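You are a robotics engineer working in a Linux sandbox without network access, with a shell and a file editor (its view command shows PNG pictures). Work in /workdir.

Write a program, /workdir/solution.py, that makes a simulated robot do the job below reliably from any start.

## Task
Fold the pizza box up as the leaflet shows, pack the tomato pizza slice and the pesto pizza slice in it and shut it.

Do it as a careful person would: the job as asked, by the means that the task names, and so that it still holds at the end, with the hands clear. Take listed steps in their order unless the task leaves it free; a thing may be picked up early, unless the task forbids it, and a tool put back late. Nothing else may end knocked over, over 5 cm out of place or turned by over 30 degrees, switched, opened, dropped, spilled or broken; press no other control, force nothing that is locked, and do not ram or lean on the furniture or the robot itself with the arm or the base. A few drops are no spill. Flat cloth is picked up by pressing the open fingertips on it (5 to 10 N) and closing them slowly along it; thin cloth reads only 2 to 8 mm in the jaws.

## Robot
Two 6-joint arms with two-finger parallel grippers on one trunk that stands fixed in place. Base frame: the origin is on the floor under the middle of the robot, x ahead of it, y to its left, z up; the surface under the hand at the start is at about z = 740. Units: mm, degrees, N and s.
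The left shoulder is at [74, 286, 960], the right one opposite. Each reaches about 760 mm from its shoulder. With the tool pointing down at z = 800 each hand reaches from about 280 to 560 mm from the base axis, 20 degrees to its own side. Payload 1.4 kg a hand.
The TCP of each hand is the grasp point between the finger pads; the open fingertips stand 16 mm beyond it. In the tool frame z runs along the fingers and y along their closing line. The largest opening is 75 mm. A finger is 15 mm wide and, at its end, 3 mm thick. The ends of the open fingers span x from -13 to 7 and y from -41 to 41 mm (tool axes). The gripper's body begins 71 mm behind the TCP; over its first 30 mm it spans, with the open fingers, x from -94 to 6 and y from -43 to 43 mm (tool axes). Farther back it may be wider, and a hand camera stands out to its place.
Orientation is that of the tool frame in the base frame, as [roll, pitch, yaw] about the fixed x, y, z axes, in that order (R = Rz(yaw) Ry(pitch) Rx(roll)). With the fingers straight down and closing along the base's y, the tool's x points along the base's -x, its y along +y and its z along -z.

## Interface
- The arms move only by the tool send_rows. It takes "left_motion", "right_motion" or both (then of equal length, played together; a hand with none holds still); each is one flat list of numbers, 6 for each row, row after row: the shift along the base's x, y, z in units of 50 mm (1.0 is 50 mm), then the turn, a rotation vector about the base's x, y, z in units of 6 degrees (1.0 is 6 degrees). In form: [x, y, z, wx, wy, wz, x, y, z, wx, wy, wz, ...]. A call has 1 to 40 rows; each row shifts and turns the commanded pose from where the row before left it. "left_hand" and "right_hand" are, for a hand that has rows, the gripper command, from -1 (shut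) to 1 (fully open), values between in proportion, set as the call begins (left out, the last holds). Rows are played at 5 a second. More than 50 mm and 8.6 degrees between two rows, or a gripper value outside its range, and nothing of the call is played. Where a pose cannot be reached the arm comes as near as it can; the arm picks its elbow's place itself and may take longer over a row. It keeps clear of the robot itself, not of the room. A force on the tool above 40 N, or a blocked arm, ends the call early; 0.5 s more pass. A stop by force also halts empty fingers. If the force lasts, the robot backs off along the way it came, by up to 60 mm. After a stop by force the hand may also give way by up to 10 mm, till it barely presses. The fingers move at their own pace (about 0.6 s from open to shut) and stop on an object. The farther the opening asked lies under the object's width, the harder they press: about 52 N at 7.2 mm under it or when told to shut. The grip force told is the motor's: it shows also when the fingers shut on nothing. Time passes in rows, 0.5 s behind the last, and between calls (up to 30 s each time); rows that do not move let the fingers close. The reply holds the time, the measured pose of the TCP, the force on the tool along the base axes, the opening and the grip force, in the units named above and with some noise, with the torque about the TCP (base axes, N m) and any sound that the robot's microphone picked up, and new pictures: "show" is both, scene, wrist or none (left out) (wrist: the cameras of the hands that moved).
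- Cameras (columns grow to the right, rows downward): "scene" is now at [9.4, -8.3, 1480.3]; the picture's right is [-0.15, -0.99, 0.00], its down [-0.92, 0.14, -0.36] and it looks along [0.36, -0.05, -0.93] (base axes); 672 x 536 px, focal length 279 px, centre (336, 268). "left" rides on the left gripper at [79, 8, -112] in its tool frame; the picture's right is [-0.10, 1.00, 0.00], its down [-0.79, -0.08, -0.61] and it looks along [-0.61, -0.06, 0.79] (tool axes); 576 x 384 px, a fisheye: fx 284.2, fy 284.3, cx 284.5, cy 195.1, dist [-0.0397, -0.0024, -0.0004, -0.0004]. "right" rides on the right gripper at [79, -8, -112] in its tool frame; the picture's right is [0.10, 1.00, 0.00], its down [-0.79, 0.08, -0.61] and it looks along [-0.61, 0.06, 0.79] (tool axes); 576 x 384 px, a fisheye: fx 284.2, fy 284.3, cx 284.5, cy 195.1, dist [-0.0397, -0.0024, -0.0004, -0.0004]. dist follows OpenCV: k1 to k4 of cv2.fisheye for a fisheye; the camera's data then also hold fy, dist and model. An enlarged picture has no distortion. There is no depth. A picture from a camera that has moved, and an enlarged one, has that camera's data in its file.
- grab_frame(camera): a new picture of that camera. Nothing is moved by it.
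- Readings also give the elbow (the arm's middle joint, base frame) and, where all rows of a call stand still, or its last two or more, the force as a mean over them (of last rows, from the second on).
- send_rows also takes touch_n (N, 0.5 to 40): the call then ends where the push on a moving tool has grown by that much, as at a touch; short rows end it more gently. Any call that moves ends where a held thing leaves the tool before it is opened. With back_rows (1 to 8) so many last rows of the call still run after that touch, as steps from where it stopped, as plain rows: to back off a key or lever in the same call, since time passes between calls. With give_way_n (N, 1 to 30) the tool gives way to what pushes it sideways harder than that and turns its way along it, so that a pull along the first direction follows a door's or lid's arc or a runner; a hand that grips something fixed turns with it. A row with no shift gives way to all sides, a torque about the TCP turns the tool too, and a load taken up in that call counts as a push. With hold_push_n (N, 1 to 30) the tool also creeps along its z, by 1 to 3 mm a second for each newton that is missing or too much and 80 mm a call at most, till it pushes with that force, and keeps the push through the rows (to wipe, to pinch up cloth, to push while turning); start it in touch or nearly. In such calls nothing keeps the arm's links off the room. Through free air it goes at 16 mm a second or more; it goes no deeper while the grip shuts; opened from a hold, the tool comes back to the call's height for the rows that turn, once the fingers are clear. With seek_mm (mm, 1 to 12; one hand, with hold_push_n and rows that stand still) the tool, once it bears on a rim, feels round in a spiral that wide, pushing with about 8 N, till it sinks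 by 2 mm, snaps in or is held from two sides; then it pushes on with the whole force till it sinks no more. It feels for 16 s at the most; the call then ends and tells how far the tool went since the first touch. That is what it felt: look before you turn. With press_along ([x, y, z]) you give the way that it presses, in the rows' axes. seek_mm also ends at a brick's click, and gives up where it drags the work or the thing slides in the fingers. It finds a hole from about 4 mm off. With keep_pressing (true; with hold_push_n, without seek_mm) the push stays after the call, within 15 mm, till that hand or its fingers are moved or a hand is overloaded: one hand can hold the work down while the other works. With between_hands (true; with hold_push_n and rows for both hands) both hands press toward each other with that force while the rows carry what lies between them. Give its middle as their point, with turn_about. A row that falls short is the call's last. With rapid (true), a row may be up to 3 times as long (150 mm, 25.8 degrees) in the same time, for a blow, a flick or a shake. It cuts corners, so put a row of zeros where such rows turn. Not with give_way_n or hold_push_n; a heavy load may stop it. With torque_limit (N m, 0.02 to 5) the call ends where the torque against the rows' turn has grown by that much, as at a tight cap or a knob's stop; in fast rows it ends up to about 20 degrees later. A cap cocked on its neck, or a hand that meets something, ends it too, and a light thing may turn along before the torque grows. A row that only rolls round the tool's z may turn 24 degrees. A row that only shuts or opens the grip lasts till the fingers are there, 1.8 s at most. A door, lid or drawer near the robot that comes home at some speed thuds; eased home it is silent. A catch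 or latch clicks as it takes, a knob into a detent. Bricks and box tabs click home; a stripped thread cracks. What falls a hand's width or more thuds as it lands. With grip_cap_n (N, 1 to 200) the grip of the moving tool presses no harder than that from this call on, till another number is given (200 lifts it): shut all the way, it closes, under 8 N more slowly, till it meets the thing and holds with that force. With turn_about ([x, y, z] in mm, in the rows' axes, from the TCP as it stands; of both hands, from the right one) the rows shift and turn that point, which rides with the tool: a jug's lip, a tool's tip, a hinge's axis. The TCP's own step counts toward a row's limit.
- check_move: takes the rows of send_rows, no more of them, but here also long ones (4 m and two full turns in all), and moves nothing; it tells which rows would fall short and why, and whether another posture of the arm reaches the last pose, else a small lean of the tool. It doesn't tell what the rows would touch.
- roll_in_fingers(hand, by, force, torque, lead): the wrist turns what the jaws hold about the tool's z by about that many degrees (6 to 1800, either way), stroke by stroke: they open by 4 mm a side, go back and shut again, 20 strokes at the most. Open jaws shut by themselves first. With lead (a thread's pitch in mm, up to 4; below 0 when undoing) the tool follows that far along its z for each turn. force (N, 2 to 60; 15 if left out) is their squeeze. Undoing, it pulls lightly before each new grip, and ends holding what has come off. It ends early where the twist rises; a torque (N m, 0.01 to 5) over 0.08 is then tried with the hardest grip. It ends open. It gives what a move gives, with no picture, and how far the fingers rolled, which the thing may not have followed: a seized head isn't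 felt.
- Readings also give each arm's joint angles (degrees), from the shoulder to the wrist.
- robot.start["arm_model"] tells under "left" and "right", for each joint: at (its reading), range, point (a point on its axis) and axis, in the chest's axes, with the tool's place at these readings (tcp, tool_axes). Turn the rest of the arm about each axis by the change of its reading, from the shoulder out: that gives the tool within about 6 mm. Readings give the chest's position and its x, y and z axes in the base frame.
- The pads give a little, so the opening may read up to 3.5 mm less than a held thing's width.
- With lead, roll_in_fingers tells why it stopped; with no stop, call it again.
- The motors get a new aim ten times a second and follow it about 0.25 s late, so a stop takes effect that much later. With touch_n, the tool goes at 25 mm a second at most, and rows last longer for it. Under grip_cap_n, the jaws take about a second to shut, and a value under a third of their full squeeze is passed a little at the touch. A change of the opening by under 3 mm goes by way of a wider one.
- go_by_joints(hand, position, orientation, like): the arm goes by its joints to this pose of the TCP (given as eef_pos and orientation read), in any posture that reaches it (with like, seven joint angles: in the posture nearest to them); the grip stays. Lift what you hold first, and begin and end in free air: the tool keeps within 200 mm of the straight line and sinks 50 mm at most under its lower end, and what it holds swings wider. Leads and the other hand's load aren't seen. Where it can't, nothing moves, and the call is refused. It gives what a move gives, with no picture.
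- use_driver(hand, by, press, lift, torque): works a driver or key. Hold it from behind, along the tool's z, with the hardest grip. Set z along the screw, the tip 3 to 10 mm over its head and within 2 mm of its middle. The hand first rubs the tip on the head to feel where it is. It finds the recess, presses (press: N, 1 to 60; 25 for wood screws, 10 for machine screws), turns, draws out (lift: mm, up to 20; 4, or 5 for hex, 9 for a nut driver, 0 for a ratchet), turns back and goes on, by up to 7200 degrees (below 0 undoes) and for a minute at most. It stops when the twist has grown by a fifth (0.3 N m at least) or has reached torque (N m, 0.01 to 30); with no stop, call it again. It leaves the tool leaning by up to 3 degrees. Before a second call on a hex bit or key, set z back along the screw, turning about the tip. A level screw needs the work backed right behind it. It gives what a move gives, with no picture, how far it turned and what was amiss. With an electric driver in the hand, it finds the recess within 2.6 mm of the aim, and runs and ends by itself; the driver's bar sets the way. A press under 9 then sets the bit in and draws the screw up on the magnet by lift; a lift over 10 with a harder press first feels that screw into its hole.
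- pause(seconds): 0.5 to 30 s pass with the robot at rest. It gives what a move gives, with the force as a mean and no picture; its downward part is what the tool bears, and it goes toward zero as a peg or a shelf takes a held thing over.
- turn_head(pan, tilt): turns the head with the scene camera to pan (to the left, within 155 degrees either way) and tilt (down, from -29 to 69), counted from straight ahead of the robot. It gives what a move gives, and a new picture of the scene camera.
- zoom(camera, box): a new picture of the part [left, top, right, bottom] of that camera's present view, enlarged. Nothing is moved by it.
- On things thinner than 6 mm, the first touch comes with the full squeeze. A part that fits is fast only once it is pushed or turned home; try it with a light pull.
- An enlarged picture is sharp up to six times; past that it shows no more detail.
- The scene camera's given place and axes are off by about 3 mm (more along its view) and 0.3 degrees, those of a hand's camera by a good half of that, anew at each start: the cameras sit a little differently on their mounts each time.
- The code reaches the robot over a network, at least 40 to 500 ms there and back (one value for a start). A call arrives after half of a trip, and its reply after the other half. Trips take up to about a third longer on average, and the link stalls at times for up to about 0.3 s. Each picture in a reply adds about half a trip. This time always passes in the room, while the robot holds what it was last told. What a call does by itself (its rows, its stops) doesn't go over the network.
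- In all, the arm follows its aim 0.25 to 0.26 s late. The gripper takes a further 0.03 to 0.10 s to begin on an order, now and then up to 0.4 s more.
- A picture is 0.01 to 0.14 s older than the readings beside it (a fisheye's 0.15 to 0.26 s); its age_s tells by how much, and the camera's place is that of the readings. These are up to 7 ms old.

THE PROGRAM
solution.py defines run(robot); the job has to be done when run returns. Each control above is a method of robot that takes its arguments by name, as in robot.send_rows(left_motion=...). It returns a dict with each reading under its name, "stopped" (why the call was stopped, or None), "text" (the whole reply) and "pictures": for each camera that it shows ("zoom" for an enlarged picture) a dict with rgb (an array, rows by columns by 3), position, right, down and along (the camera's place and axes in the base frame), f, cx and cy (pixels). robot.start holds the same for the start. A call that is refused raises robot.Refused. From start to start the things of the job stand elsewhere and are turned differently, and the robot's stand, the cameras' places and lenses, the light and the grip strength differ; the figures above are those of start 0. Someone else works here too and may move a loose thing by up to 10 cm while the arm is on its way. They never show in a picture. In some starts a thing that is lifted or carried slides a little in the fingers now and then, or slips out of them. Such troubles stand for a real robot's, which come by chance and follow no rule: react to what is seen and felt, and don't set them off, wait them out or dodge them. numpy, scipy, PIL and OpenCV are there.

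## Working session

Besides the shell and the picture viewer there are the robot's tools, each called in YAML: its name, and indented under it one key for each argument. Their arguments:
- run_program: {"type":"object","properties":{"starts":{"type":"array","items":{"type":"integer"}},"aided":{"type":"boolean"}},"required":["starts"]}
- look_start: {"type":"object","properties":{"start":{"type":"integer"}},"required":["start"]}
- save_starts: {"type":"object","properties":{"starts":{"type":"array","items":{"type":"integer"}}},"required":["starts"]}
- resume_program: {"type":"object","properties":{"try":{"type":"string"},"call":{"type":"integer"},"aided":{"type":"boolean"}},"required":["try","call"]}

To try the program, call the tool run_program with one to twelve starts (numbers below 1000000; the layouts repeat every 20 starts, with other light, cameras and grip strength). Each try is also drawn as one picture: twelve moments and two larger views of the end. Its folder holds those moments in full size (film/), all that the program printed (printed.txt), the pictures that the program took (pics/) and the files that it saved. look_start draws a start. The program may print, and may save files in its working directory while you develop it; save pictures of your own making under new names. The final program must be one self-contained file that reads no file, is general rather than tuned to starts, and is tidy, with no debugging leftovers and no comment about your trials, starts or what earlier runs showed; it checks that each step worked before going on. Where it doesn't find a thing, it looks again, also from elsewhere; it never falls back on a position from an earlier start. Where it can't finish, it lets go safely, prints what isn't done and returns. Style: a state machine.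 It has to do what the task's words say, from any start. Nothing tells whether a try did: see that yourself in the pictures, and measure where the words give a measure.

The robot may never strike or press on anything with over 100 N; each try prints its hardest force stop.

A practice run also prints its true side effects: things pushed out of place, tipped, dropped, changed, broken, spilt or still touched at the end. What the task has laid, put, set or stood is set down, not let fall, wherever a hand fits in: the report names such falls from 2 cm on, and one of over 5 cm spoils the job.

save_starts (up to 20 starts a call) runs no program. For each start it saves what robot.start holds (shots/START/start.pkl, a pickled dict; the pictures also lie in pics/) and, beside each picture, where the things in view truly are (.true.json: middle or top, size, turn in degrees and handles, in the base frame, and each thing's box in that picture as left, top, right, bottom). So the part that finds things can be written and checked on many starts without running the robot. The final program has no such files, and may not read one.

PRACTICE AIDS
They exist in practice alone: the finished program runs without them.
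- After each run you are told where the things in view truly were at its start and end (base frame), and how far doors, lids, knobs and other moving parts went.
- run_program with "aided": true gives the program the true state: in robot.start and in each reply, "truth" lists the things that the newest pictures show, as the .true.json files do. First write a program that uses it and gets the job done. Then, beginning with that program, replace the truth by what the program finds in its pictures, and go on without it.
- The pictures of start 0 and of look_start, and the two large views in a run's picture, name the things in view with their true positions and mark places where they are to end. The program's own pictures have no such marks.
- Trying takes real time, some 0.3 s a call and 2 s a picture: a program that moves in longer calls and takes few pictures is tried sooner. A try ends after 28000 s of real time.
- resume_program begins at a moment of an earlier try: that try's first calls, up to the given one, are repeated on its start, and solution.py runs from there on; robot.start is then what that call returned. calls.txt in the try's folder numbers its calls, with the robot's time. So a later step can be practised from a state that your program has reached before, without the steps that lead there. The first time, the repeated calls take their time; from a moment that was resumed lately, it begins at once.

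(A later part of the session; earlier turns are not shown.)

```bash
cd /workdir; cat src/d_sight.py
```

```text
# --------------------------------------------------------------------------- seeing


class Picture:
    """A picture with its lens and the place that the readings give for its camera."""

    def __init__(self, data):
        self.data = data
        self.frame = Frame(np.array([data['right'], data['down'], data['along']]).T,
                           np.array(data['position']))
        self.rgb = cv2.GaussianBlur(data['rgb'].astype(np.float32), (0, 0), 0.8)
        self.size = vec(*self.rgb.shape[1::-1])
        self.focal = vec(data['f'], data.get('fy', data['f']))
        self.centre = vec(data['cx'], data['cy'])
        self.fisheye = data.get('model') == 'fisheye'

    def stretch(self, angle):
        return 1 + sum(k * angle ** (2 * i + 2) for i, k in enumerate(self.data['dist']))

    def project(self, points):
        """Pixels of points given in the camera's frame."""
        if not self.fisheye:
            return points[..., :2] / np.maximum(points[..., 2:], 1) * self.focal + self.centre
        radius = np.linalg.norm(points[..., :2], axis=-1, keepdims=True) + 1e-9
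        angle = np.arctan2(radius, points[..., 2:])
        return points[..., :2] / radius * angle * self.stretch(angle) * self.focal + self.centre

    def rays(self, pixels):
        flat_ = (pixels - self.centre) / self.focal
        if not self.fisheye:
            return unit(np.concatenate([flat_, np.ones_like(flat_[..., :1])], -1))
        radius = np.linalg.norm(flat_, axis=-1, keepdims=True) + 1e-9
        angle = radius
        for _ in range(4):
            angle = radius / self.stretch(angle)
        return np.concatenate([flat_ / radius * np.sin(angle), np.cos(angle)], -1)

    def shows(self, pixels, border=3):
        return ((pixels > border) & (pixels < self.size - 1 - border)).all(-1)

    def sample(self, pixels):
        """Colours at pixels; black outside the picture."""
        grid = pixels.reshape(len(pixels), -1, 2).astype(np.float32)
        colours = cv2.remap(self.rgb, grid, None, cv2.INTER_LINEAR, borderValue=0)
        return colours.reshape(pixels.shape[:-1] + (3,))


def image_normals(view, points, along, outward):
    """Pixels of edge points, and the unit normals of the edges there, pointing outward."""
    pixels = view(points)
    normals = unit((view(points + 0.3 * along) - pixels)[:, ::-1] * (1, -1))
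    side = np.sign(((view(points + 0.3 * outward) - pixels) * normals).sum(1))
    return pixels, normals * side[:, None]


def find_lens_shift(picture, tool, width):
    """How far a hand's camera sits from its given place, from the outline of the fingers."""
    rows = []
    for side in (-1, 1):
        for f in np.linspace(0.05, 1, 10):
            rows.append([(6, side * (width / 2 + 3 + 4.1 * f), -1 - 23 * f), (0, side * 0.18, -1), side * Y])
            rows.append([(-6 - 16 * f, side * (width / 2 + 0.2 - 0.45 * f), -1 - 23 * f), (-0.7, 0, -1), -side * Y])
        rows += [[(6, side * (width / 2 + y), -0.2), Y, Z] for y in (1.2, 1.5, 1.8)]
    points, along, outward = np.array(rows, float).transpose(1, 0, 2)
    to_camera = picture.frame.inverse() * tool
    shift = np.zeros(3)
    for reach in (12, 6, 3, 2):
        def view(p):
            return picture.project(to_camera(p - shift))
        pixels, normals = image_normals(view, points, along, outward)
        steps = np.arange(-reach - 1, reach + 1.1, 0.25)
        light = picture.sample(pixels[:, None] + normals[:, None] * steps[:, None]).mean(2)
        rise = (light[:, 8:] - light[:, :-8]) * (light[:, :-8] < 90)
        peak = rise.max(1)
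        near = np.abs(np.arange(rise.shape[1]) - rise.argmax(1)[:, None]) < 8
        mass = np.maximum(rise - 0.6 * peak[:, None], 0) * near
        offset = mass @ steps[4:-4] / (mass.sum(1) + 1e-9)
        slope = np.stack([((view(points - 0.1 * v) - pixels) * normals).sum(1) * 10 for v in np.eye(3)], 1)
        change = np.zeros(3)
        for i in range(5):
            weight = (peak > 10) / (1 + ((offset - slope @ change) / max(0.4, reach / 3 / (1 + i))) ** 2)
            change = np.linalg.solve(slope.T @ (slope * weight[:, None]) + 0.02 * np.eye(3),
                                     slope.T @ (weight * offset) - 0.02 * shift)
        shift = shift + change
    return shift


def redness(colours):
    return np.log((colours[..., 0] + 8) / (colours[..., 1] + 8))


class Palette:
    """Tells card from table in one camera's pictures, by the ratio of red to green."""

    def __init__(self):
        self.card, self.table = 0.19, -0.11

    def learn(self, colours):
        """Takes the two hues from colours of which most are card or table."""
        hues = redness(colours[colours.max(-1) > 70])
        card, table = self.card, self.table
        for _ in range(4):
            parts = [hues[np.abs(hues - hue) < (card - table) / 2] for hue in (card, table)]
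            if min(map(len, parts)) < 40:
                return
            card, table = map(np.median, parts)
        if card - table > 0.2:
            self.card, self.table = float(card), float(table)

    def level(self, colours):
        """1 for the card's hue, -1 for the table's."""
        return (2 * redness(colours) - self.card - self.table) / (self.card - self.table)

    def classes(self, colours):
        """1 for card, -1 for table, 0 for anything else."""
        level, lit = self.level(colours), colours.max(-1) > 50
        return lit * (((level > 0.35) & (level < 3)).astype(int) - ((level < -0.5) & (level > -2.2)))


class Fit(namedtuple('Fit', 'x P index agree judged')):
    def good(self, share=0.6):
        return self.agree.sum() >= max(30, share * self.judged.sum())


FAR, NEAR = (36, 22, 12, 6, 3, 3), (14, 8, 4, 3)
PLACE, ANGLES = slice(0, 4), slice(4, 18)
OFFSETS = {'left': slice(18, 24), 'right': slice(24, 30), 'scene': slice(30, 36)}


class Belief:
    """Kalman estimate of the box's place, its crease angles and each camera's errors."""

    def __init__(self, arms):
        self.arms = arms
        self.x = np.zeros(36)
        self.x[3] = 740
        joints = [0.5, 0.8, 1.2, 1.3, 1.2, 1.5]
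        self.P = np.diag(np.r_[300, 300, 90, 1, [0.3] * 14, joints, joints, 3, 3, 3, [0.3] * 3] ** 2)
        self.palettes = {name: Palette() for name in OFFSETS}

    @property
    def box(self):
        return flat(*self.x[PLACE])

    def angle(self, name):
        return self.x[4 + CREASES.index(name)]

    def doubt(self, name):
        k = 4 + CREASES.index(name)
        return math.sqrt(self.P[k, k])

    def expect(self, name, angle, doubt):
        """Forget what was known of a crease and start from a guess."""
        k = 4 + CREASES.index(name)
        self.P[k], self.P[:, k] = 0, 0
        self.x[k], self.P[k, k] = angle, doubt ** 2

    def loosen(self, part, doubts):
        self.P[part, part] += np.diag(np.square(doubts))

    def panel(self, name):
        return self.box * panel_frames(self.x[ANGLES])[NAMES.index(name)]

    def tool(self, hand):
        arm = self.arms[hand]
        return arm.chain.forward(arm.links(self.x[OFFSETS[hand]]))[0]

    def camera(self, name, picture, x):
        """The camera's true frame, and its twist (turn, shift at the origin) per unit of error."""
        errors = x[OFFSETS[name]]
        if name == 'scene':
            frame = Frame(turn_matrix(errors[3:]) @ picture.frame.R, picture.frame.t + errors[:3])
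            turns = np.r_[np.zeros((3, 3)), np.radians(np.eye(3))]
            return frame, turns, np.r_[np.eye(3), np.cross(frame.t, turns[3:])]
        arm = self.arms[name]
        tool, axes, points = arm.chain.forward(arm.links(errors))
        mount = arm.reading.inverse() * picture.frame
        turns = np.radians(axes)
        return tool * Frame(mount.R, mount.t + arm.lens_shift), turns, np.cross(points, turns)

    def outline(self, name, picture, x):
        """The model's edge points that the camera sees, in the box frame, and what lies behind."""
        frames = panel_frames(x[ANGLES])
        to_camera = self.camera(name, picture, x)[0].inverse() * flat(*x[PLACE])
        eye = to_camera.inverse().t
        R, t = (np.array(part)[PATTERN.owner] for part in zip(*frames))
        local = np.einsum('nji,nj->ni', R, eye - t) - PATTERN.points
        facing = (local * PATTERN.outward).sum(1) > 0
        own = PATTERN.points + Z * (HALF * np.sign(local[:, 2]) * np.where(facing, -1, 1))[:, None]
        points = np.einsum('nij,nj->ni', R, own) + t
        seen = to_camera(points)
        k = np.flatnonzero(picture.shows(picture.project(seen)) & (seen[:, 2] > 20))
        points, rays = points[k], points[k] - eye
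        along, outward = (np.einsum('nij,nj->ni', R[k], v[k]) for v in (PATTERN.along, PATTERN.outward))
        aside = unit(np.cross(rays, along))
        aside *= np.sign((aside * outward).sum(1))[:, None]
        distance = np.linalg.norm(rays, axis=1)
        beside = [rays + d * aside for d in (-0.7, 1, 1 + 5 * distance[:, None] / picture.focal[0])]
        reach, _ = PATTERN.cast(frames, eye, np.concatenate(beside), np.tile(PATTERN.owner[k], 3))
        gap = (reach.reshape(3, -1) - 1) * distance
        keep = (gap[0] > -2) & (gap[1:].min(0) > 8)
        on_table = np.isinf(gap[1:]).all(0)
        keep &= on_table | np.isfinite(gap[1:]).all(0)
        return k[keep], own[k][keep], along[keep], aside[keep], facing[k][keep], on_table[keep]

    def linearise(self, name, picture, x, index, own, normals):
        """Where edge points fall along their image normals, and its slope to the state."""
        frames, box = panel_frames(x[ANGLES]), flat(*x[PLACE])
        camera, turns, shifts = self.camera(name, picture, x)
        owner = PATTERN.owner[index]
        R, t = (np.array(part)[owner] for part in zip(*frames))
        points = box(np.einsum('nij,nj->ni', R, own) + t)
        to_camera = camera.inverse()

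        def across(p):
            return (picture.project(to_camera(p)) * normals).sum(1)

        value = across(points)
        pull = np.stack([across(points + 0.1 * v) - value for v in np.eye(3)], 1) * 10
        moment = np.cross(points, pull)
        slope = np.zeros((len(points), len(x)))
        slope[:, [0, 1, 3]] = pull
        slope[:, 2] = np.radians(np.cross(points - box.t, pull)[:, 2])
        hinges = [(box * f, PANELS[c]) for f, c in zip(frames[1:], CREASES)]
        axes = np.radians([f.R @ p.axis for f, p in hinges])
        pivots = np.array([f(p.hinge) for f, p in hinges])
        slope[:, ANGLES] = (moment @ axes.T + pull @ np.cross(pivots, axes).T) * PATTERN.carries[owner]
        slope[:, OFFSETS[name]] = -(moment @ turns.T + pull @ shifts.T)
        return value, slope, points

    def find_edges(self, name, picture, pixels, normals, reach):
        """Where card gives way to table along each normal: offset, found, and judgeable."""
        palette = self.palettes[name]
        steps = np.arange(-reach - 3, reach + 3.1, 0.5)
        colours = picture.sample(pixels[:, None] + normals[:, None] * steps[:, None])
        palette.learn(colours[:, [0, -1]])
        kind = palette.classes(colours)
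        tint = colours[..., 0] - colours[..., 1] * math.exp((palette.card + palette.table) / 2)
        drop = tint[:, 4:-8] - tint[:, 8:-4]
        score = drop * ((kind[:, :-12] == 1) & (kind[:, 12:] == -1))
        best = np.clip((score / (1 + (steps[6:-6] / reach) ** 2)).argmax(1), 1, score.shape[1] - 2)
        before, peak, after = (drop[np.arange(len(best)), best + d] for d in (-1, 0, 1))
        fine = np.clip(0.5 * (before - after) / np.minimum(before - 2 * peak + after, -1e-6), -1, 1)
        found = score[np.arange(len(best)), best] > 4
        return steps[6:-6][best] + 0.5 * fine, found, (kind[:, 0] != 0) & (kind[:, -1] != 0)

    def fit(self, name, picture, start=None, reaches=FAR):
        """Best state for a picture: the state, its covariance, and which edge points agree."""
        x = (self.x if start is None else start).copy()
        prior = np.linalg.inv(self.P)
        for reach in reaches:
            index, own, along, aside, facing, on_table = self.outline(name, picture, x)
            index, own, along, aside, facing = (v[on_table] for v in (index, own, along, aside, facing))
            if len(index) < 10:
                return Fit(self.x, self.P, index, np.zeros(len(index), bool), np.zeros(len(index), bool))
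            box, to_camera = flat(*x[PLACE]), self.camera(name, picture, x)[0].inverse()
            points = self.linearise(name, picture, x, index, own, np.zeros(2))[2]
            pixels, normals = image_normals(lambda p: picture.project(to_camera(p)), points,
                                            along @ box.R.T, aside @ box.R.T)
            offset, found, judged = self.find_edges(name, picture, pixels, normals, reach)
            goal = (pixels * normals).sum(1) + offset
            for i in range(3):
                value, slope, _ = self.linearise(name, picture, x, index, own, normals)
                miss, spread = goal - value, max(0.7, reach / 4 / (1 + i / 2))
                weight = found * np.where(facing, 0.1, 0.3) / (spread * (1 + (miss / spread) ** 2)) ** 2
                information = slope.T @ (slope * weight[:, None]) + prior
                x = x + np.linalg.solve(information, slope.T @ (weight * miss) - prior @ (x - self.x))
        agree = found & (np.abs(miss) < 1.5)
        return Fit(x, np.linalg.inv(information), index, agree, judged | agree)

    def search(self, name, picture, radius, turns):
        """The state with the box moved to where its silhouette best matches the picture."""
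        cell, x = 2.5, self.x.copy()
        camera, box = self.camera(name, picture, x)[0], self.box

        def grid(half):
            steps = np.arange(-round(half / cell), round(half / cell) + 1) * cell
            return np.stack([*np.meshgrid(steps, steps + 70), np.full((len(steps),) * 2, HALF)], -1)

        seen = camera.inverse()(box(grid(300 + radius)))
        kind = self.palettes[name].classes(picture.sample(picture.project(seen))) * (seen[..., 2] > 20)
        kind, points, eye = kind.astype(np.float32), grid(300), box.inverse()(camera.t)
        which = PATTERN.cast(panel_frames(x[ANGLES]), eye, points.reshape(-1, 3) - eye)[1]
        shape = (which >= 0).reshape(points.shape[:2]).astype(np.float32)
        band = np.ones((11, 11), np.uint8)
        template = 2 * shape - 0.8 * cv2.erode(shape, band) - cv2.dilate(shape, band)
        middle, best = (len(shape) - 1) / 2, (-np.inf,)
        for yaw in turns:
            spin = cv2.getRotationMatrix2D((middle, middle), -float(yaw), 1)
            turned = cv2.warpAffine(template, spin, template.shape)
            score = (3 * cv2.matchTemplate(kind, turned, cv2.TM_CCORR)
                     - cv2.matchTemplate(np.abs(kind), np.abs(turned), cv2.TM_CCORR))
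            _, peak, _, where = cv2.minMaxLoc(score)
            best = max(best, (peak, yaw, where))
        moved = box * flat(*(np.array(best[2]) - (len(score) - 1) / 2) * cell, 0) * swing(70 * Y, Z, best[1])
        x[:3] = *moved.t[:2], x[2] + best[1]
        return x

    def mismatch(self, name, picture, x):
        """How many sampled pixels show card where the state has table, or the reverse."""
        pixels = np.stack(np.meshgrid(*(np.arange(2, size - 2, 4.0) for size in picture.size)), -1).reshape(-1, 2)
        kind = self.palettes[name].classes(picture.sample(pixels[None])[0])
        camera = flat(*x[PLACE]).inverse() * self.camera(name, picture, x)[0]
        which = PATTERN.cast(panel_frames(x[ANGLES]), camera.t, picture.rays(pixels[kind != 0]) @ camera.R.T)[1]
        return int(((which >= 0) != (kind[kind != 0] > 0)).sum())

    def settle(self, name, picture, fit):
        """Tries other angles for each crease that is in doubt."""
        for k, crease in enumerate(CREASES, ANGLES.start):
            if self.doubt(crease) > 15:
                starts = [np.where(np.arange(len(fit.x)) == k, angle, fit.x) for angle in range(0, 121, 10)]
                start = min(starts, key=lambda x: self.mismatch(name, picture, x))
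                fit = min(fit, self.fit(name, picture, start, NEAR), key=lambda f: self.mismatch(name, picture, f.x))
        return fit

    def update(self, name, picture):
        """Takes in a picture. Returns the fit, or None if the box is not recognised in it."""
        bent = np.abs(self.x[ANGLES]) > 3
        self.loosen(ANGLES, bent * 1.5)
        known = self.P.copy()
        fit = self.settle(name, picture, self.fit(name, picture))
        if not fit.good(0.8):
            self.loosen(ANGLES, bent * 10)
            self.loosen(OFFSETS[name], [0.5] * 6)
            self.loosen(PLACE, [3, 3, 1, 0])
            fit = max(fit, self.fit(name, picture), key=lambda f: f.agree.sum() - 8 * (f is not fit))
        if not fit.good():
            start = self.search(name, picture, 130, range(-36, 37, 3))
            fit = self.fit(name, picture, start, NEAR)
            if not fit.good() or (fit.x - self.x) @ np.linalg.solve(self.P, fit.x - self.x) > 30:
                self.loosen(PLACE, [60, 60, 20, 0])
                fit = self.fit(name, picture, start, NEAR)
            fit = self.settle(name, picture, fit)
        self.P = known
        if not fit.good():
            return None
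        self.x, self.P = fit.x, fit.P
        return fit
```

```bash
cd /workdir; cat src/e_motion.py src/f_folds.py; cat mk.py L
```

```text
# --------------------------------------------------------------------------- moving


class Trouble(Exception):
    """A step did not go as planned."""


def between(a, b, share):
    return Frame(turn_matrix(turn_vector(b.R @ a.R.T) * share) @ a.R, a.t + (b.t - a.t) * share)


class Body:
    """Moves the hands through poses in the base frame and keeps the belief up to date."""

    def __init__(self, robot):
        self.robot = robot
        self.arms = {hand: Arm(hand, robot.start) for hand in HANDS}
        self.belief = Belief(self.arms)
        self.lead = {hand: np.zeros(6) for hand in HANDS}
        self.aimed = {hand: self.arms[hand].q for hand in HANDS}
        for hand, arm in self.arms.items():
            arm.lens_shift = find_lens_shift(Picture(robot.start['pictures'][hand]), arm.reading, arm.width)

    def take(self, reply):
        for hand, arm in self.arms.items():
            before = arm.q
            arm.read(reply)
            moved = np.abs(arm.q - before)
            drift = min(0.07, 0.02 * moved.max()) + 0.003 * moved
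            self.belief.loosen(OFFSETS[hand], drift * vec(1, 1, 1, 2, 2, 2))
        self.reply = reply
        return reply

    def command_for(self, hand, pose):
        """The command that brings the true tool to a pose, through slack, drag and softness."""
        chain = self.arms[hand].chain
        q, margin = chain.inverse(pose)
        if margin < 0:
            raise Trouble('a pose of the %s hand is out of reach' % hand)
        q = q - self.belief.x[OFFSETS[hand]] - chain.sag(q)
        if pose.push is None:
            self.lead[hand] = np.clip(self.lead[hand] + 4 * (q - self.aimed[hand]), -PLAY - DRAG, PLAY + DRAG)
            extra = self.lead[hand]
        else:
            self.lead[hand] = self.lead[hand] * 0
            extra = np.degrees(chain.torques(q, pose.push, pose.at) / STIFFNESS)
        self.aimed[hand] = q
        return chain.forward(q + extra)[0]

    def pushing(self, hand):
        """The force that the fingertips exert, from how far the joints trail their command."""
        arm = self.arms[hand]
        tool, axes, points = arm.chain.forward(arm.q)
        weight = 1 / (DRAG * STIFFNESS)
        levers = np.cross(axes, tool.t - points) / 1000
        torques = np.radians(arm.chain.inverse(arm.command)[0] - arm.q) * STIFFNESS
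        return np.linalg.lstsq(levers * weight[:, None], torques * weight, rcond=None)[0]

    def rows(self, hand, poses, step, angle):
        rows, last = [], self.arms[hand].command
        for goal in (self.command_for(hand, pose) for pose in poses):
            count = max(1, math.ceil(np.linalg.norm(goal(-TIP) - last(-TIP)) / step),
                        math.ceil(np.linalg.norm(turn_vector(goal.R @ last.R.T)) / angle))
            rows += [between(last, goal, (i + 1) / count) for i in range(count)]
            last = goal
        return rows

    def move(self, step=20, angle=6, still=0, widths=None, cap=None, show=None, **ways):
        """Plays each hand's list of poses; widths are set as the move begins."""
        plans = {hand: self.rows(hand, poses, step, angle) or [self.arms[hand].command]
                 for hand, poses in ways.items()}
        count = max(map(len, plans.values())) + still
        options = {hand + '_hand': max(-1.0, min(1.0, float(2 * width / OPEN - 1)))
                   for hand, width in (widths or {}).items()}
        if cap:
            options['grip_cap_n'] = cap
        for first in range(0, count, 40):
            if show and first + 40 >= count:
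                options['show'] = show
            for hand, plan in plans.items():
                arm, rows = self.arms[hand], []
                for i in range(first, min(count, first + 40)):
                    goal = plan[min(i, len(plan) - 1)]
                    rows += [*(goal(-TIP) - arm.command(-TIP)) / 50, *turn_vector(goal.R @ arm.command.R.T) / 6]
                    arm.command = goal
                    if i < len(plan) - 1:
                        arm.follow(arm.chain.inverse(goal)[0])
                options[hand + '_motion'] = [float(v) for v in rows]
            reply = self.take(self.robot.send_rows(**options))
            if reply['stopped']:
                raise Trouble('the arm stopped: %s' % reply['stopped'])
            if 'out of reach' in reply['text']:
                raise Trouble('the arm fell short of a pose')
        return reply

    def route(self, hand, goal, floor):
        """Poses from here to a goal, by the joints, with the fingertips lifted over a floor."""
        chain, here = self.arms[hand].chain, self.belief.tool(hand)

        def lifted(pose):
            return chain.nearest(Pose(pose.R, pose.t + Z * max(0, floor - pose.t[2])))

        ends = [lifted(here), lifted(goal)]
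        first, last = (chain.inverse(p)[0] for p in ends)
        count = math.ceil(np.abs(last - first).max() / 8)
        way = [chain.forward(first + (last - first) * (i + 1) / count)[0] for i in range(count - 1)]
        return [ends[0]] + [lifted(pose) for pose in way] + [ends[1], goal]

    def look(self, hand, reply=None):
        reply = reply or self.move(show='wrist', **{hand: []})
        self.picture = Picture(reply['pictures'][hand])
        fit = self.belief.update(hand, self.picture)
        if fit is None:
            raise Trouble('the %s camera does not show the box as expected' % hand)
        return fit

# --------------------------------------------------------------------------- folding a flat panel up

LENGTH = {'side': 36.5, 'wing': 29.0, 'flap': 28.6, 'inner': 33.5}


class Grasp(namedtuple('Grasp', 'flip pitch')):
    """Hand poses with the jaws across a crease.

    In a crease's frame the origin is on the hinge, +x points to the panel that is folded and
    +z up. A positive roll leans the hand the way the panel folds.
    """

    def axes(self, roll):
        down = np.array([self.flip * Y, self.flip * X, -Z]).T
        return turn(-Y, roll) @ turn(X, self.pitch) @ down

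    def heel(self):
        """How far the pitch puts a fingertip's corner below its middle."""
        return 6 * abs(sin(self.pitch))

    def astride(self, inner, width, roll, height=0.0, press=None, share=1.0):
        """The inner fingertip at x = inner and some height over the card, or pressing on it."""
        R = self.axes(roll)
        tip = vec(inner, 0, HALF + height + self.heel() + 3 * sin(max(roll, 0)))
        at = -self.flip * Y * width / 2
        return Pose(R, tip - R @ at, None if press is None else -Z * press, at * share)

    def under(self, outer, width, roll, push=None):
        """The outer fingertip at the point outer = (x, z)."""
        R = self.axes(roll)
        return Pose(R, vec(outer[0], 0, outer[1]) - R @ Y * self.flip * width / 2, push)


def raised(pose, height):
    return Pose(pose.R, pose.t + Z * height)


def drawn_back(pose, distance):
    return Pose(pose.R, pose.t - pose.R @ Z * distance)

import sys,glob,base64,pickle
# mk.py exp [run tag]
s=''.join(open(f).read()+'\n' for f in sorted(glob.glob('src/*.py')))
if sys.argv[1]!='final':
    cp=None
    if len(sys.argv)>2:
        f=glob.glob('runs/%s*/cp_%s.pkl'%(sys.argv[2],sys.argv[3]))[0]; cp=base64.b64encode(open(f,'rb').read()); print(f,'call',pickle.load(open(f,'rb'))[0])
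    s+='CHECKPOINT=%r\n'%cp+open('dev/dbg.py').read()+open('dev/x1.py').read()+open('dev/%s.py'%sys.argv[1]).read()
open('solution.py','w').write(s.rstrip()+'\n')
compile(s,'solution.py','exec')
for d in $(ls -d runs/*|tail -${1:-1}); do echo "=== $d"; cat $d/log.txt; done
```

```bash
cd /workdir; cat dev/dbg.py dev/x1.py
```

```text
import pickle, base64, io
np.set_printoptions(precision=1,suppress=True,linewidth=200)
_log=open('log.txt','w')
def log(*a):
    _log.write(' '.join(str(x) for x in a)+'\n'); _log.flush()
TN={'right side':'side+','left side':'side-','right front ear':'front ear+','left front ear':'front ear-','right back ear':'back ear+','left back ear':'back ear-','front wall':'front','wall top':'top','inner wall':'inner','back wall':'back','lid':'lid','right lid wing':'wing+','left lid wing':'wing-','lid flap':'flap'}
SH=lambda n:n.replace('front ear','fe').replace('back ear','be')
def truth(r): return {t['name'].replace('pizza box ','').replace('pizza box','box'):t for t in r.get('truth',[])}
def tangles(r): return {TN[n]:t['now'] for n,t in truth(r).items() if n in TN}
def tstr(r,only=None):
    b=truth(r).get('box')
    return ('T(%d,%d,%d,%d,%d) '%(*b['centre'][:2],b['centre'][2]-741,b['yaw'],b['tilt']) if b else 'T ')+' '.join('%s=%d'%(SH(n),round(a)) for n,a in sorted(tangles(r).items()) if abs(a)>1.5 and (not only or any(o in n for o in only)))
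def bstr(B,only=None): return 'B(%.0f,%.0f,%.1f) '%tuple(B.x[:3])+' '.join('%s=%d'%(SH(n),round(B.angle(n))) for n in sorted(CREASES) if abs(B.angle(n))>1.5 and (not only or any(o in n for o in only)))
class Spy:
    """counts calls, logs notes"""
    def __init__(s,robot,n=0): s.r=robot; s.start=robot.start; s.Refused=robot.Refused; s.n=n
    def __getattr__(s,name):
        def call(**k):
            r=getattr(s.r,name)(**k); s.n+=1
            if name!='check_move':
              for l in r['text'].split('\n'):
                if not l.startswith(('time_s','left_','right_','chest','head pan','left joints allow','right joints allow','stops so far')) and name!='zoom': log('  NOTE',s.n,l[:200])
            return r
        return call
def overlay(B,name,pic,fit=None):
    im=cv2.resize(pic.data['rgb'],None,fx=2,fy=2,interpolation=cv2.INTER_CUBIC); x=B.x if fit is None else fit.x
    idx,own,al,asd,fac,ont=B.outline(name,pic,x)
    if len(idx):
      pts=B.linearise(name,pic,x,idx,own,np.zeros(2))[2]; u=pic.project(B.camera(name,pic,x)[0].inverse()(pts))
      good=set(fit.index[fit.agree]) if fit else set()
      for i,p,o in zip(idx,u,ont): cv2.circle(im,(int(p[0]*2+1),int(p[1]*2+1)),2,(0,0,255) if i in good else (255,0,0) if o else (255,0,255),-1)
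    return im
def save(job,tag):
    r=job.robot; job.robot=None; rep=job.__dict__.pop('reply',None); job.__dict__.pop('picture',None)
    pickle.dump((r.n,freeze(job)),open('cp_%s.pkl'%tag,'wb')); job.robot=r; job.reply=rep; log('== checkpoint',tag,'call',r.n)
def freeze(o):
    if isinstance(o,(Frame,Pose)): return ('@',type(o).__name__,[freeze(v) for v in o])
    if isinstance(o,np.ndarray): return ('#',o.tolist())
    if isinstance(o,np.generic): return o.item()
    if isinstance(o,dict): return {k:freeze(v) for k,v in o.items()}
    if isinstance(o,list): return [freeze(v) for v in o]
    if isinstance(o,tuple) and hasattr(o,'_fields'): return ('@',type(o).__name__,[freeze(v) for v in o])
    if hasattr(o,'__dict__') and type(o).__name__ in globals(): return ('$',type(o).__name__,freeze(o.__dict__))
    return o
def thaw(o):
    if isinstance(o,tuple) and o and isinstance(o[0],str):
        if o[0]=='@': return globals()[o[1]](*[thaw(v) for v in o[2]])
        if o[0]=='#': return np.array(o[1])
        if o[0]=='$':
            c=globals()[o[1]]; r=c.__new__(c); r.__dict__.update(thaw(o[2])); return r
    if isinstance(o,dict): return {k:thaw(v) for k,v in o.items()}
    if isinstance(o,list): return [thaw(v) for v in o]
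    return o
def restore(robot):
    n,st=pickle.loads(base64.b64decode(CHECKPOINT)); job=thaw(st); job.robot=Spy(robot,n); job.belief.arms=job.arms; job.reply=robot.start
    return job
class Job(Body):
    def crease(s,name,along=0):
        p=PANELS[name]; n=np.cross(Z,p.axis)
        return s.belief.panel(p.parent)*Frame(np.array([n,-p.axis,Z]).T,p.hinge-p.axis*along)
    def see(s,h,tag='',reply=None):
        f=s.look(h,reply); log(tag,'see',s.robot.n,h[0],'%d/%d'%(f.agree.sum(),f.judged.sum()),bstr(s.belief),'|',tstr(s.reply))
    def cheat(s):
        for n,a in tangles(s.reply).items(): s.belief.expect(n,a,2)
    def do(s,h,C,tag,*way,width=None,pic=True,**k):
        r=s.move(**{h:[placed(C,p) for p in way]},widths=None if width is None else {h:width},show='wrist' if pic and tag else None,**k)
        if tag:
            t=C.inverse()*s.belief.tool(h); a=s.arms[h]; y=t.R@Y*np.sign(t.R[0,1])
            log('  ',tag,s.robot.n,'in',t.t-y*a.width/2,'w',a.width,'g',a.squeeze,'roll %.0f'%bearing(y[0],y[2]),'F',C.R.T@s.pushing(h),tstr(r,s.only))
    def here(s,h,C): return Pose(*(C.inverse()*s.belief.tool(h)))
    def choose(s,h,C,poses,pitches=(0,)):
        best=max(((min(s.arms[h].chain.inverse(placed(C,p))[1] for p in poses(g)),g) for g in [Grasp(f,p) for f in(1,-1) for p in pitches]),key=lambda v:min(v[0],10)-abs(v[1].pitch)*.2+v[0]*.01)
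        log('  choose',best); return best[1]
    def visit(s,h,C,pose,width,floor=800):
        s.move(**{h:s.route(h,placed(C,pose),floor)},widths={h:width},step=40,angle=8)
    def release(s,h,C,name,guess,view,doubt=8):
        p=s.here(h,C); s.do(h,C,'',raised(p,4),drawn_back(raised(p,4),30),view,step=12)
        s.belief.loosen(PLACE,[10,10,3,0]); s.belief.expect(name,guess,doubt); s.see(h,'after')
    def strokes(s,h,name,along=0,inner=-3):
        s.only=[name] if name!='inner' else ['inner','top']; L=LENGTH[name.strip('+-')]; C=s.crease(name,along); d=70-L
        g=s.choose(h,C,lambda g:[g.astride(-d,75,-3,55),g.astride(-d,75,14),g.astride(-3,36,32)],(0,-10,10,-20,20))
        s.visit(h,C,g.astride(-d,75,-3,55),75,790); s.see(h); C=s.crease(name,along)
        s.do(h,C,'',g.astride(-d,75,-3,8)); s.see(h); C=s.crease(name,along)
        s.do(h,C,'',g.astride(-d,75,-3,-2)); s.do(h,C,'',g.astride(-d,75,-3,0,14,.7))
        s.do(h,C,'shut',g.astride(-d,68,-3,0,14,.8),width=0,cap=8,still=3)
        w=s.arms[h].width; s.do(h,C,'',g.astride(-d,w,-2,0,22))
        s.do(h,C,'roll',g.astride(-d,w,14,0,22,1.2),width=w-10,cap=18)
        s.do(h,C,'',g.astride(-d,75,14,0,5),width=75,still=1)
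        s.release(h,C,name,7,g.astride(-20,75,0,45),3); C=s.crease(name,along); w=L+8.5-inner; L=L-inner-3; i=inner+3; C=C*flat(i,0,0)
        s.do(h,C,'',g.astride(-3,w,-2,8),width=w); s.see(h); C=s.crease(name,along)*flat(i,0,0)
        s.do(h,C,'',g.astride(-3,w,-2,-2)); s.do(h,C,'',g.astride(-3,w,-2,0,16,.8))
        s.do(h,C,'shut',g.astride(-3,L+1.5,-2,0,18,.9),width=L-9,cap=14,still=3)
        s.do(h,C,'roll',g.astride(-1,L,8,0,20),g.astride(-1,L,20,0,18),g.astride(-1,L,32,0,14),cap=18,angle=4)
        s.do(h,C,'',g.astride(-1,L+14,32,0,3),width=L+14,cap=200)
        s.release(h,C,name,16,g.astride(-20,w,0,45),5)
    def pinch(s,h,name,along=0,lean=22,end=36):
        s.only=[name]; L=LENGTH[name.strip('+-')]; C=s.crease(name,along); th=s.belief.angle(name)
        def plan(g,th):
            edge=vec(L*cos(th)+1.5*sin(th),L*sin(th)-1.5*cos(th)); depth=min((edge[1]+1.5-3*sin(lean)-g.heel()-1)/cos(lean),22)
            O=edge-depth*vec(sin(lean),cos(lean)); m=90-lean-th; wf=depth*np.tan(np.radians(m))+3/cos(m); return O,wf
        def poses(g):
            O,wf=plan(g,th); p=g.under(O,wf,-lean); return [g.under(O+(8,25),wf+10,-lean),p,placed(swing(0*X,-Y,lean+end),p)]
        g=s.choose(h,C,poses,(0,-10,10,-20,20)); O,wf=plan(g,th); w=wf+10
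        s.visit(h,C,g.under(O+(10,14),w,-lean),w,770); s.see(h); C=s.crease(name,along); O,wf=plan(g,s.belief.angle(name)); log('  plan',O,wf)
        s.do(h,C,'under',g.under(O+(7,1),w,-lean),g.under(O+(-1,0),w,-lean),step=8)
        s.do(h,C,'pinch',g.under(O,wf,-lean,-4*Z),width=0,cap=200,still=3)
        p=s.here(h,C); arc=lambda a,F:Pose(*placed(swing(0*X,-Y,a),p)[:2],-Z*F)
        s.do(h,C,'turn',*[arc(a,5) for a in np.linspace(0,lean+end,8)[1:]],angle=5)
        for i in range(getattr(s,'hold',0)): s.take(s.robot.pause(seconds=30))
        s.do(h,C,'back',*[arc(a,5) for a in np.linspace(lean+end,lean+end-35,5)[1:]],angle=5)
        s.do(h,C,'',s.here(h,C),width=30)
        s.release(h,C,name,63,g.astride(-45,30,0,65))
    def lever(s,h,name,goal,along=0,hold=0):
        s.only=[name]; L=LENGTH[name.strip('+-')]; C=s.crease(name,along); r=L*.65; inner=-L-6
        def at(g,th,press=None,height=0):
            o=vec(r*cos(th)+1.5*sin(th)-inner,r*sin(th)-1.5*cos(th)-3); w=np.linalg.norm(o); return g.astride(inner,w,bearing(*o),height,press,.8),w
        g=s.choose(h,C,lambda g:[g.astride(inner,75,20,40)]+[at(g,t)[0] for t in(90,120,goal)],(0,-10,10,-20,20))
        s.visit(h,C,g.astride(inner,75,20,22),75,795); s.see(h); C=s.crease(name,along)
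        s.do(h,C,'',g.astride(inner,75,20,-2)); s.do(h,C,'',g.astride(inner,75,20,0,12))
        ths=np.linspace(20,goal,200); ws=np.array([at(g,t)[1] for t in ths]); n=int((72-ws[-1])/3.4)
        for i,w in enumerate(np.linspace(72,ws[-1],n+1)):
            th=np.interp(-w,-ws,ths); roll=max(20,bearing(*(at(g,th)[0].R@Y*g.flip)[[0,2]])) if th<120 else bearing(*(at(g,th)[0].R@Y*g.flip)[[0,2]])
            s.do(h,C,'lever %d %.0f'%(th,w) if (n-i)%3==0 else '',g.astride(inner,w,roll,0,20,.8),width=w,cap=200)
        if hold: s.take(s.robot.pause(seconds=hold))
        p=s.here(h,C); s.do(h,C,'',Pose(p.R,p.t+Z*6+X*4),Pose(p.R,p.t+Z*20+X*16),width=w+16,step=6); s.do(h,C,'',s.here(h,C),width=60)
        s.release(h,C,name,goal-60,g.astride(-60,60,0,75),20)
    def drag(s,h,x,y,yaw,spot=(0,30),press=4):
        s.only=None; C=s.belief.box*flat(*spot,0,HALF); D=flat(x,y,yaw,s.belief.x[3])*flat(*spot,0,HALF); C=C*flat(0,0,90); D=D*flat(0,0,90)
        g=s.choose(h,C,lambda g:[g.astride(-37.5,75,0,50),placed(C.inverse()*D,g.astride(-37.5,75,0))])
        s.visit(h,C,g.astride(-37.5,75,0,50),75); s.see(h); C=s.belief.box*flat(*spot,90,HALF)
        s.do(h,C,'',g.astride(-37.5,75,0,-1)); p=g.astride(-37.5,75,0,0,press,0); s.do(h,C,'',p)
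        F=unit(D.t-C.t)*press*.45-Z*press; s.do(h,HOME,'',*[placed(between(C,D,f),p)._replace(push=F) for f in np.linspace(0,1,6)[1:]],step=8,angle=2); goal=placed(D,p); add=0*X
        for i in range(3):
            e=(goal.t-s.belief.tool(h).t)*(1,1,0); log('  drag err',e)
            if np.linalg.norm(e)<4: break
            add=add+e; s.do(h,HOME,'',Pose(goal.R,goal.t+add,F),step=8)
        s.do(h,C,'',s.here(h,C)._replace(push=-Z*press))
        s.belief.x[:3]=x,y,yaw; s.belief.loosen(PLACE,[10,10,3,0]); p=s.here(h,D); s.do(h,D,'',raised(p,4),raised(p,55)); s.see(h,'dragged')
    def park(s,h):
        sg=1 if h=='left' else -1
        s.move(**{h:s.route(h,Pose(turn(Z,sg*20)@np.diag([-1.,1,-1]),vec(270,sg*420,930)),860)},step=45,angle=8,widths={h:75})
    def ear(s,name,hands=HANDS,goal=135,hold=15,press=5):
        sx=1 if name[-1]=='+' else -1; ey=1 if name.startswith('back') else -1; s.only=[name,'side'+name[-1]]
        frame=lambda:s.belief.box*flat(81.5*sx,83.2*ey,90*ey)
        def at(flip,a,z=21,out=0,push=None): return placed(flat(0,0,a*sx*ey),Pose(np.array([flip*X,-flip*Y,-Z]).T,vec(28,-out*sx*ey,z),push))
        def margin(h,f):
            qs=[s.arms[h].chain.inverse(placed(frame(),p)) for p in[at(f,0,60)]+[at(f,a) for a in np.linspace(0,goal,7)]]
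            return min(m for q,m in qs) if np.abs(np.diff([q[5] for q,m in qs])).max()<90 else -99
        opts=sorted(((margin(h,f),h,f) for h in hands for f in(1,-1)),reverse=True); log(name,[(round(m),h,f) for m,h,f in opts]); m,h,f=opts[0]
        if getattr(s,'busy','left')!=h: s.park(getattr(s,'busy','left'))
        s.busy=h; C=frame(); out=17*cos(s.belief.angle('side'+name[-1]))
        s.visit(h,C,at(f,0,55,out),36,810); s.see(h); C=frame()
        s.do(h,C,'',at(f,0,21,out),step=12); s.do(h,C,'pinch',at(f,0,21,0),width=0,cap=200,still=2)
        for a0,a1 in((0,goal/2),(goal/2,goal)): s.do(h,C,'turn',*[at(f,a,push=-Z*press) for a in np.linspace(a0,a1,9)[1:]],angle=8.5)
        if hold: s.take(s.robot.pause(seconds=hold))
        s.do(h,C,'back',*[at(f,a,push=-Z*2) for a in np.linspace(goal,goal-50,6)[1:]],angle=8.5)
        s.do(h,C,'',s.here(h,C),width=24); s.do(h,C,'clear',raised(s.here(h,C),50)); s.cheat(); s.belief.loosen(PLACE,[10,10,3,0]); s.see(h,'after')
    def use(s,h):
        if getattr(s,'busy','left')!=h: s.park(getattr(s,'busy','left'))
        s.busy=h
    def holdbox(s,y=15,lean=20,press=20):
        h='left'; C=s.belief.box*flat(0,y,-90,HALF); g=s.choose(h,C,lambda g:[g.astride(0,0,lean,70),g.astride(0,0,lean)],(0,-10,10))
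        s.visit(h,C,g.astride(0,0,lean,70),0,820); s.see(h); C=s.belief.box*flat(0,y,-90,HALF)
        s.do(h,C,'',g.astride(0,0,lean,-1)); s.do(h,C,'hold',g.astride(0,0,lean,0,press))
    def follow(s,h,C,tag,poses,limit=14,gain=1,**k):
        for p in poses:
            F=C.R.T@s.pushing(h)*gain; F[1]=0; F*=min(1,limit/np.linalg.norm(F)); s.do(h,C,'%s %s'%(tag,p.t[[0,2]].round()),p._replace(push=F),step=6,angle=4,**k)
def begin(robot):
    if CHECKPOINT: return restore(robot)
    j=Job(Spy(robot)); B=j.belief; r=j.robot.grab_frame(camera='scene'); T=truth(r)['box']; B.x[:3]=T['centre'][:2]+[T['yaw']]; B.P[:3,:3]=np.diag([2,2,.5]); return j
def run(robot):
    j=begin(robot)
    try: main(j)
    except Trouble as e:
        log('TROUBLE',e,j.robot.n); pic=j.__dict__.get('picture'); save(j,'fail')
        if pic is not None: pickle.dump(pic.data,open('failpic.pkl','wb'))
```

```bash
cd /workdir; cat dev/y1.py dev/y2.py dev/y3.py; ls runs | tail -20; ls start0/pics shots | head -40; ls pics
```

```text
def main(j):
    h='right'; j.only=['inner','top','front','side']; C=j.crease('front'); g=Grasp(-1,0)
    def A(x,z,w,F=None,r=0): return g.astride(x,w,r,z-HALF,None,1)._replace(push=F)
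    j.do(h,C,'down',A(-30,42,0,vec(1,0,-10)),step=4)
    for w in (10,20,32): j.do(h,C,'open',A(-28,40,w,vec(1,0,-12)),width=w,step=8)
    for z in (32,24,16): j.do(h,C,'down',A(-27,z,32,vec(1,0,-13)),step=4)
    save(j,'astride')
    for w in (24,16,0): j.do(h,C,'squeeze',A(-w+3 if w else -9,14,w or 12,vec(0,0,-8)),width=w,cap=200,still=2)
    j.do(h,C,'open',j.here(h,C),width=30); j.do(h,C,'clear',raised(j.here(h,C),60)); save(j,'locked')
def v75(s,h,N=20,P=4,S=11,roll=28):
    name='front'; s.only=['inner','top','front']; C=s.crease(name); a=s.arms[h]
    g=s.choose(h,C,lambda g:[g.astride(5.5,75,-3,55),g.astride(5.5,75,roll)],(0,-10,10)); along=-8*g.flip
    def at(w,r,n,share,p): return g.astride(5.5,w,r,0,n,share)._replace(push=vec(-p,0,-n))
    C=s.crease(name,along); s.visit(h,C,g.astride(5.5,75,-3,55),75,800); s.see(h); C=s.crease(name,along)
    s.do(h,C,'',g.astride(5.5,75,-3,8)); s.see(h); C=s.crease(name,along)
    s.do(h,C,'',g.astride(5.5,75,-3,-1),step=3); s.do(h,C,'',at(75,-3,14,.6,0),step=4)
    s.do(h,C,'shut',at(72,-3,16,.8,P*.5),width=45,cap=6,still=3,pic=False,step=4)
    w=a.width; s.do(h,C,'',at(w,-2,N,1,P),step=4)
    s.do(h,C,'roll',at(w,roll,N,1.2,P),cap=S,angle=4,step=8); ok=a.squeeze>4
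    s.do(h,C,'',at(75,roll,6,1,0),width=75,still=1,step=6)
    p=s.here(h,C); s.do(h,C,'',raised(p,4),drawn_back(raised(p,4),30),g.astride(5,75,0,55),step=12); s.belief.loosen(PLACE,[5,5,2,0]); r=s.move(show='wrist',**{h:[]}); s.cheat(); s.see(h,'after',r)
    return ok
def front(j):
    h='right'; j.only=['inner','top','front']; C=j.crease('front')
    path=[(84,1,-35),(70,1,-35),(66,14,-35),(58,30,-35),(44,44,-35),(28,54,-35),(12,59,-35),(-3,60,-35),(-14,57,-30),(-22,51,-20),(-27,45,-10),(-28,40,0)]
    P=lambda g,x,z,r:Pose(g.axes(r),vec(x,0,z+g.heel()))
    g=j.choose(h,C,lambda g:[P(g,*p) for p in path]+[P(g,-12,15,0)],(0,-10,10,-20,20))
    j.holdbox(); j.visit(h,C,P(g,95,30,-35),0,790); j.see(h); C=j.crease('front')
    j.do(h,C,'under',P(g,88,3,-35),P(g,72,3,-35),step=8); save(j,'under')
    j.follow(h,C,'plough',[P(g,*p) for p in path[1:]]); save(j,'over')
def lift(s,h,name,P=0,S=6,N=15,along=0,rep=0,inc=2,r0=-3.5):
    s.only=[name] if name!='inner' else ['inner','top']; L=LENGTH[name.strip('+-')]; C=s.crease(name,along); d=70-L; out='%s P%d S%.1f N%d:'%(name,P,S,N)
    if not rep:
        g=s.g=s.choose(h,C,lambda g:[g.astride(-d,75,-3,55),g.astride(-d,75,20)],(0,-10,10))
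        s.visit(h,C,g.astride(-d,75,-3,55),75,790); s.look(h); C=s.crease(name,along)
    g=s.g; a=s.arms[h]
    def at(w,r,n,share,p): return g.astride(-d,w,r,0,n,share)._replace(push=vec(-p,0,-n))
    s.do(h,C,'',g.astride(-d,75,r0,8)); s.look(h); C=s.crease(name,along)
    s.do(h,C,'',g.astride(-d,75,r0,-1),step=3); s.do(h,C,'',at(75,r0,N,.5,0),step=4)
    s.do(h,C,'',at(70,r0,N,.6,0),width=40,cap=S,still=4)
    out+=' w%.1f g%.1f'%(a.width,a.squeeze)
    for r in np.arange(-1,22,inc):
        s.do(h,C,'',at(a.width,r,N,1.1,P)); t=C.inverse()*s.belief.tool(h); y=t.R@Y*np.sign(t.R[0,1])
        out+=' | %.0f w%.1f g%.0f'%(bearing(y[0],y[2]),a.width,a.squeeze)
        if a.squeeze<1 and a.width<45: break
    s.do(h,C,'',at(75,r,6,1,0),width=75,still=1,step=4)
    p=s.here(h,C); s.do(h,C,'',raised(p,4),raised(p,12),g.astride(-d,75,-3,25),step=12); s.belief.loosen(PLACE,[5,5,2,0]); r=s.move(show='wrist',**{h:[]}); s.cheat(); s.look(h,r); log(out,'   REST',tstr(r,s.only))
def main(j):
    for name,S in [('side+',4),('side-',6),('inner',5),('wing+',5),('flap',7),('wing-',6)]:
        try: lift(j,'left',name,S=S); lift(j,'left',name,S=S+1.9,rep=1)
        except Trouble as e:
            log('TROUBLE',e)
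            if 'reach' not in str(e): break
def crush(s,h,name,goal=148,N=11,hold=30,along=0):
    s.only=[name]; L=LENGTH[name.strip('+-')]; C=s.crease(name,along); th0=s.belief.angle(name)
    def at(f,th,up=0,load=False):
        F=min(.0055*(th-th0),.3)/L*1000; P=(F+N*cos(th))/sin(th); n=N
        if P<0: P,n=0,-F/cos(th)
        return Pose(np.array([f*X,-f*Y,-Z]).T,vec(L*cos(th),0,L*sin(th)+1.5*abs(cos(th))+up),vec(-P,0,-n) if load else None)
    m,f=max((min(s.arms[h].chain.inverse(placed(C,p))[1] for p in(at(f,th0,30),at(f,goal))),f) for f in(1,-1)); log('crush',name,m,f)
    s.visit(h,C,at(f,th0,25),30,810); s.see(h); C=s.crease(name,along); th0=s.belief.angle(name)
    s.do(h,C,'',at(f,th0,5)); s.see(h); C=s.crease(name,along); th0=s.belief.angle(name)
    s.do(h,C,'touch',at(f,th0,-1),step=3)
    for a,b in((th0,90),(90,110),(110,130),(130,goal)):
        s.do(h,C,'crush %d'%b,*[at(f,t,0,True) for t in np.linspace(a,b,5)],step=4); log('    at',(C.inverse()*s.belief.tool(h)).t,'want',at(f,b).t)
    if hold: s.take(s.robot.pause(seconds=hold))
    s.do(h,C,'',*[at(f,t,0,True)._replace(push=-Z*3) for t in np.linspace(goal,100,5)[1:]],step=6)
    s.do(h,C,'clear',at(f,100,8),at(f,90,35),step=8); s.cheat(); s.belief.loosen(PLACE,[10,10,3,0]); s.see(h,'after')
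def main(j):
    crush(j,'left','side-'); save(j,'one'); crush(j,'left','side+'); save(j,'two')
027_start6
028_start6
029_start6
030_start6
031_start6
032_start6
033_start6
034_start6
035_start6
036_start6
037_start6
038_start6
039_start13
039_start17
039_start2
039_start6
040_start17
041_start6
042_start6
043_start6
shots:
0
1
10
11
12
13
14
15
16
17
18
19
2
3
4
5
6
7
8
9

start0/pics:
000_left.json
000_left.png
000_right.json
000_right.png
000_scene.json
000_scene.png
```

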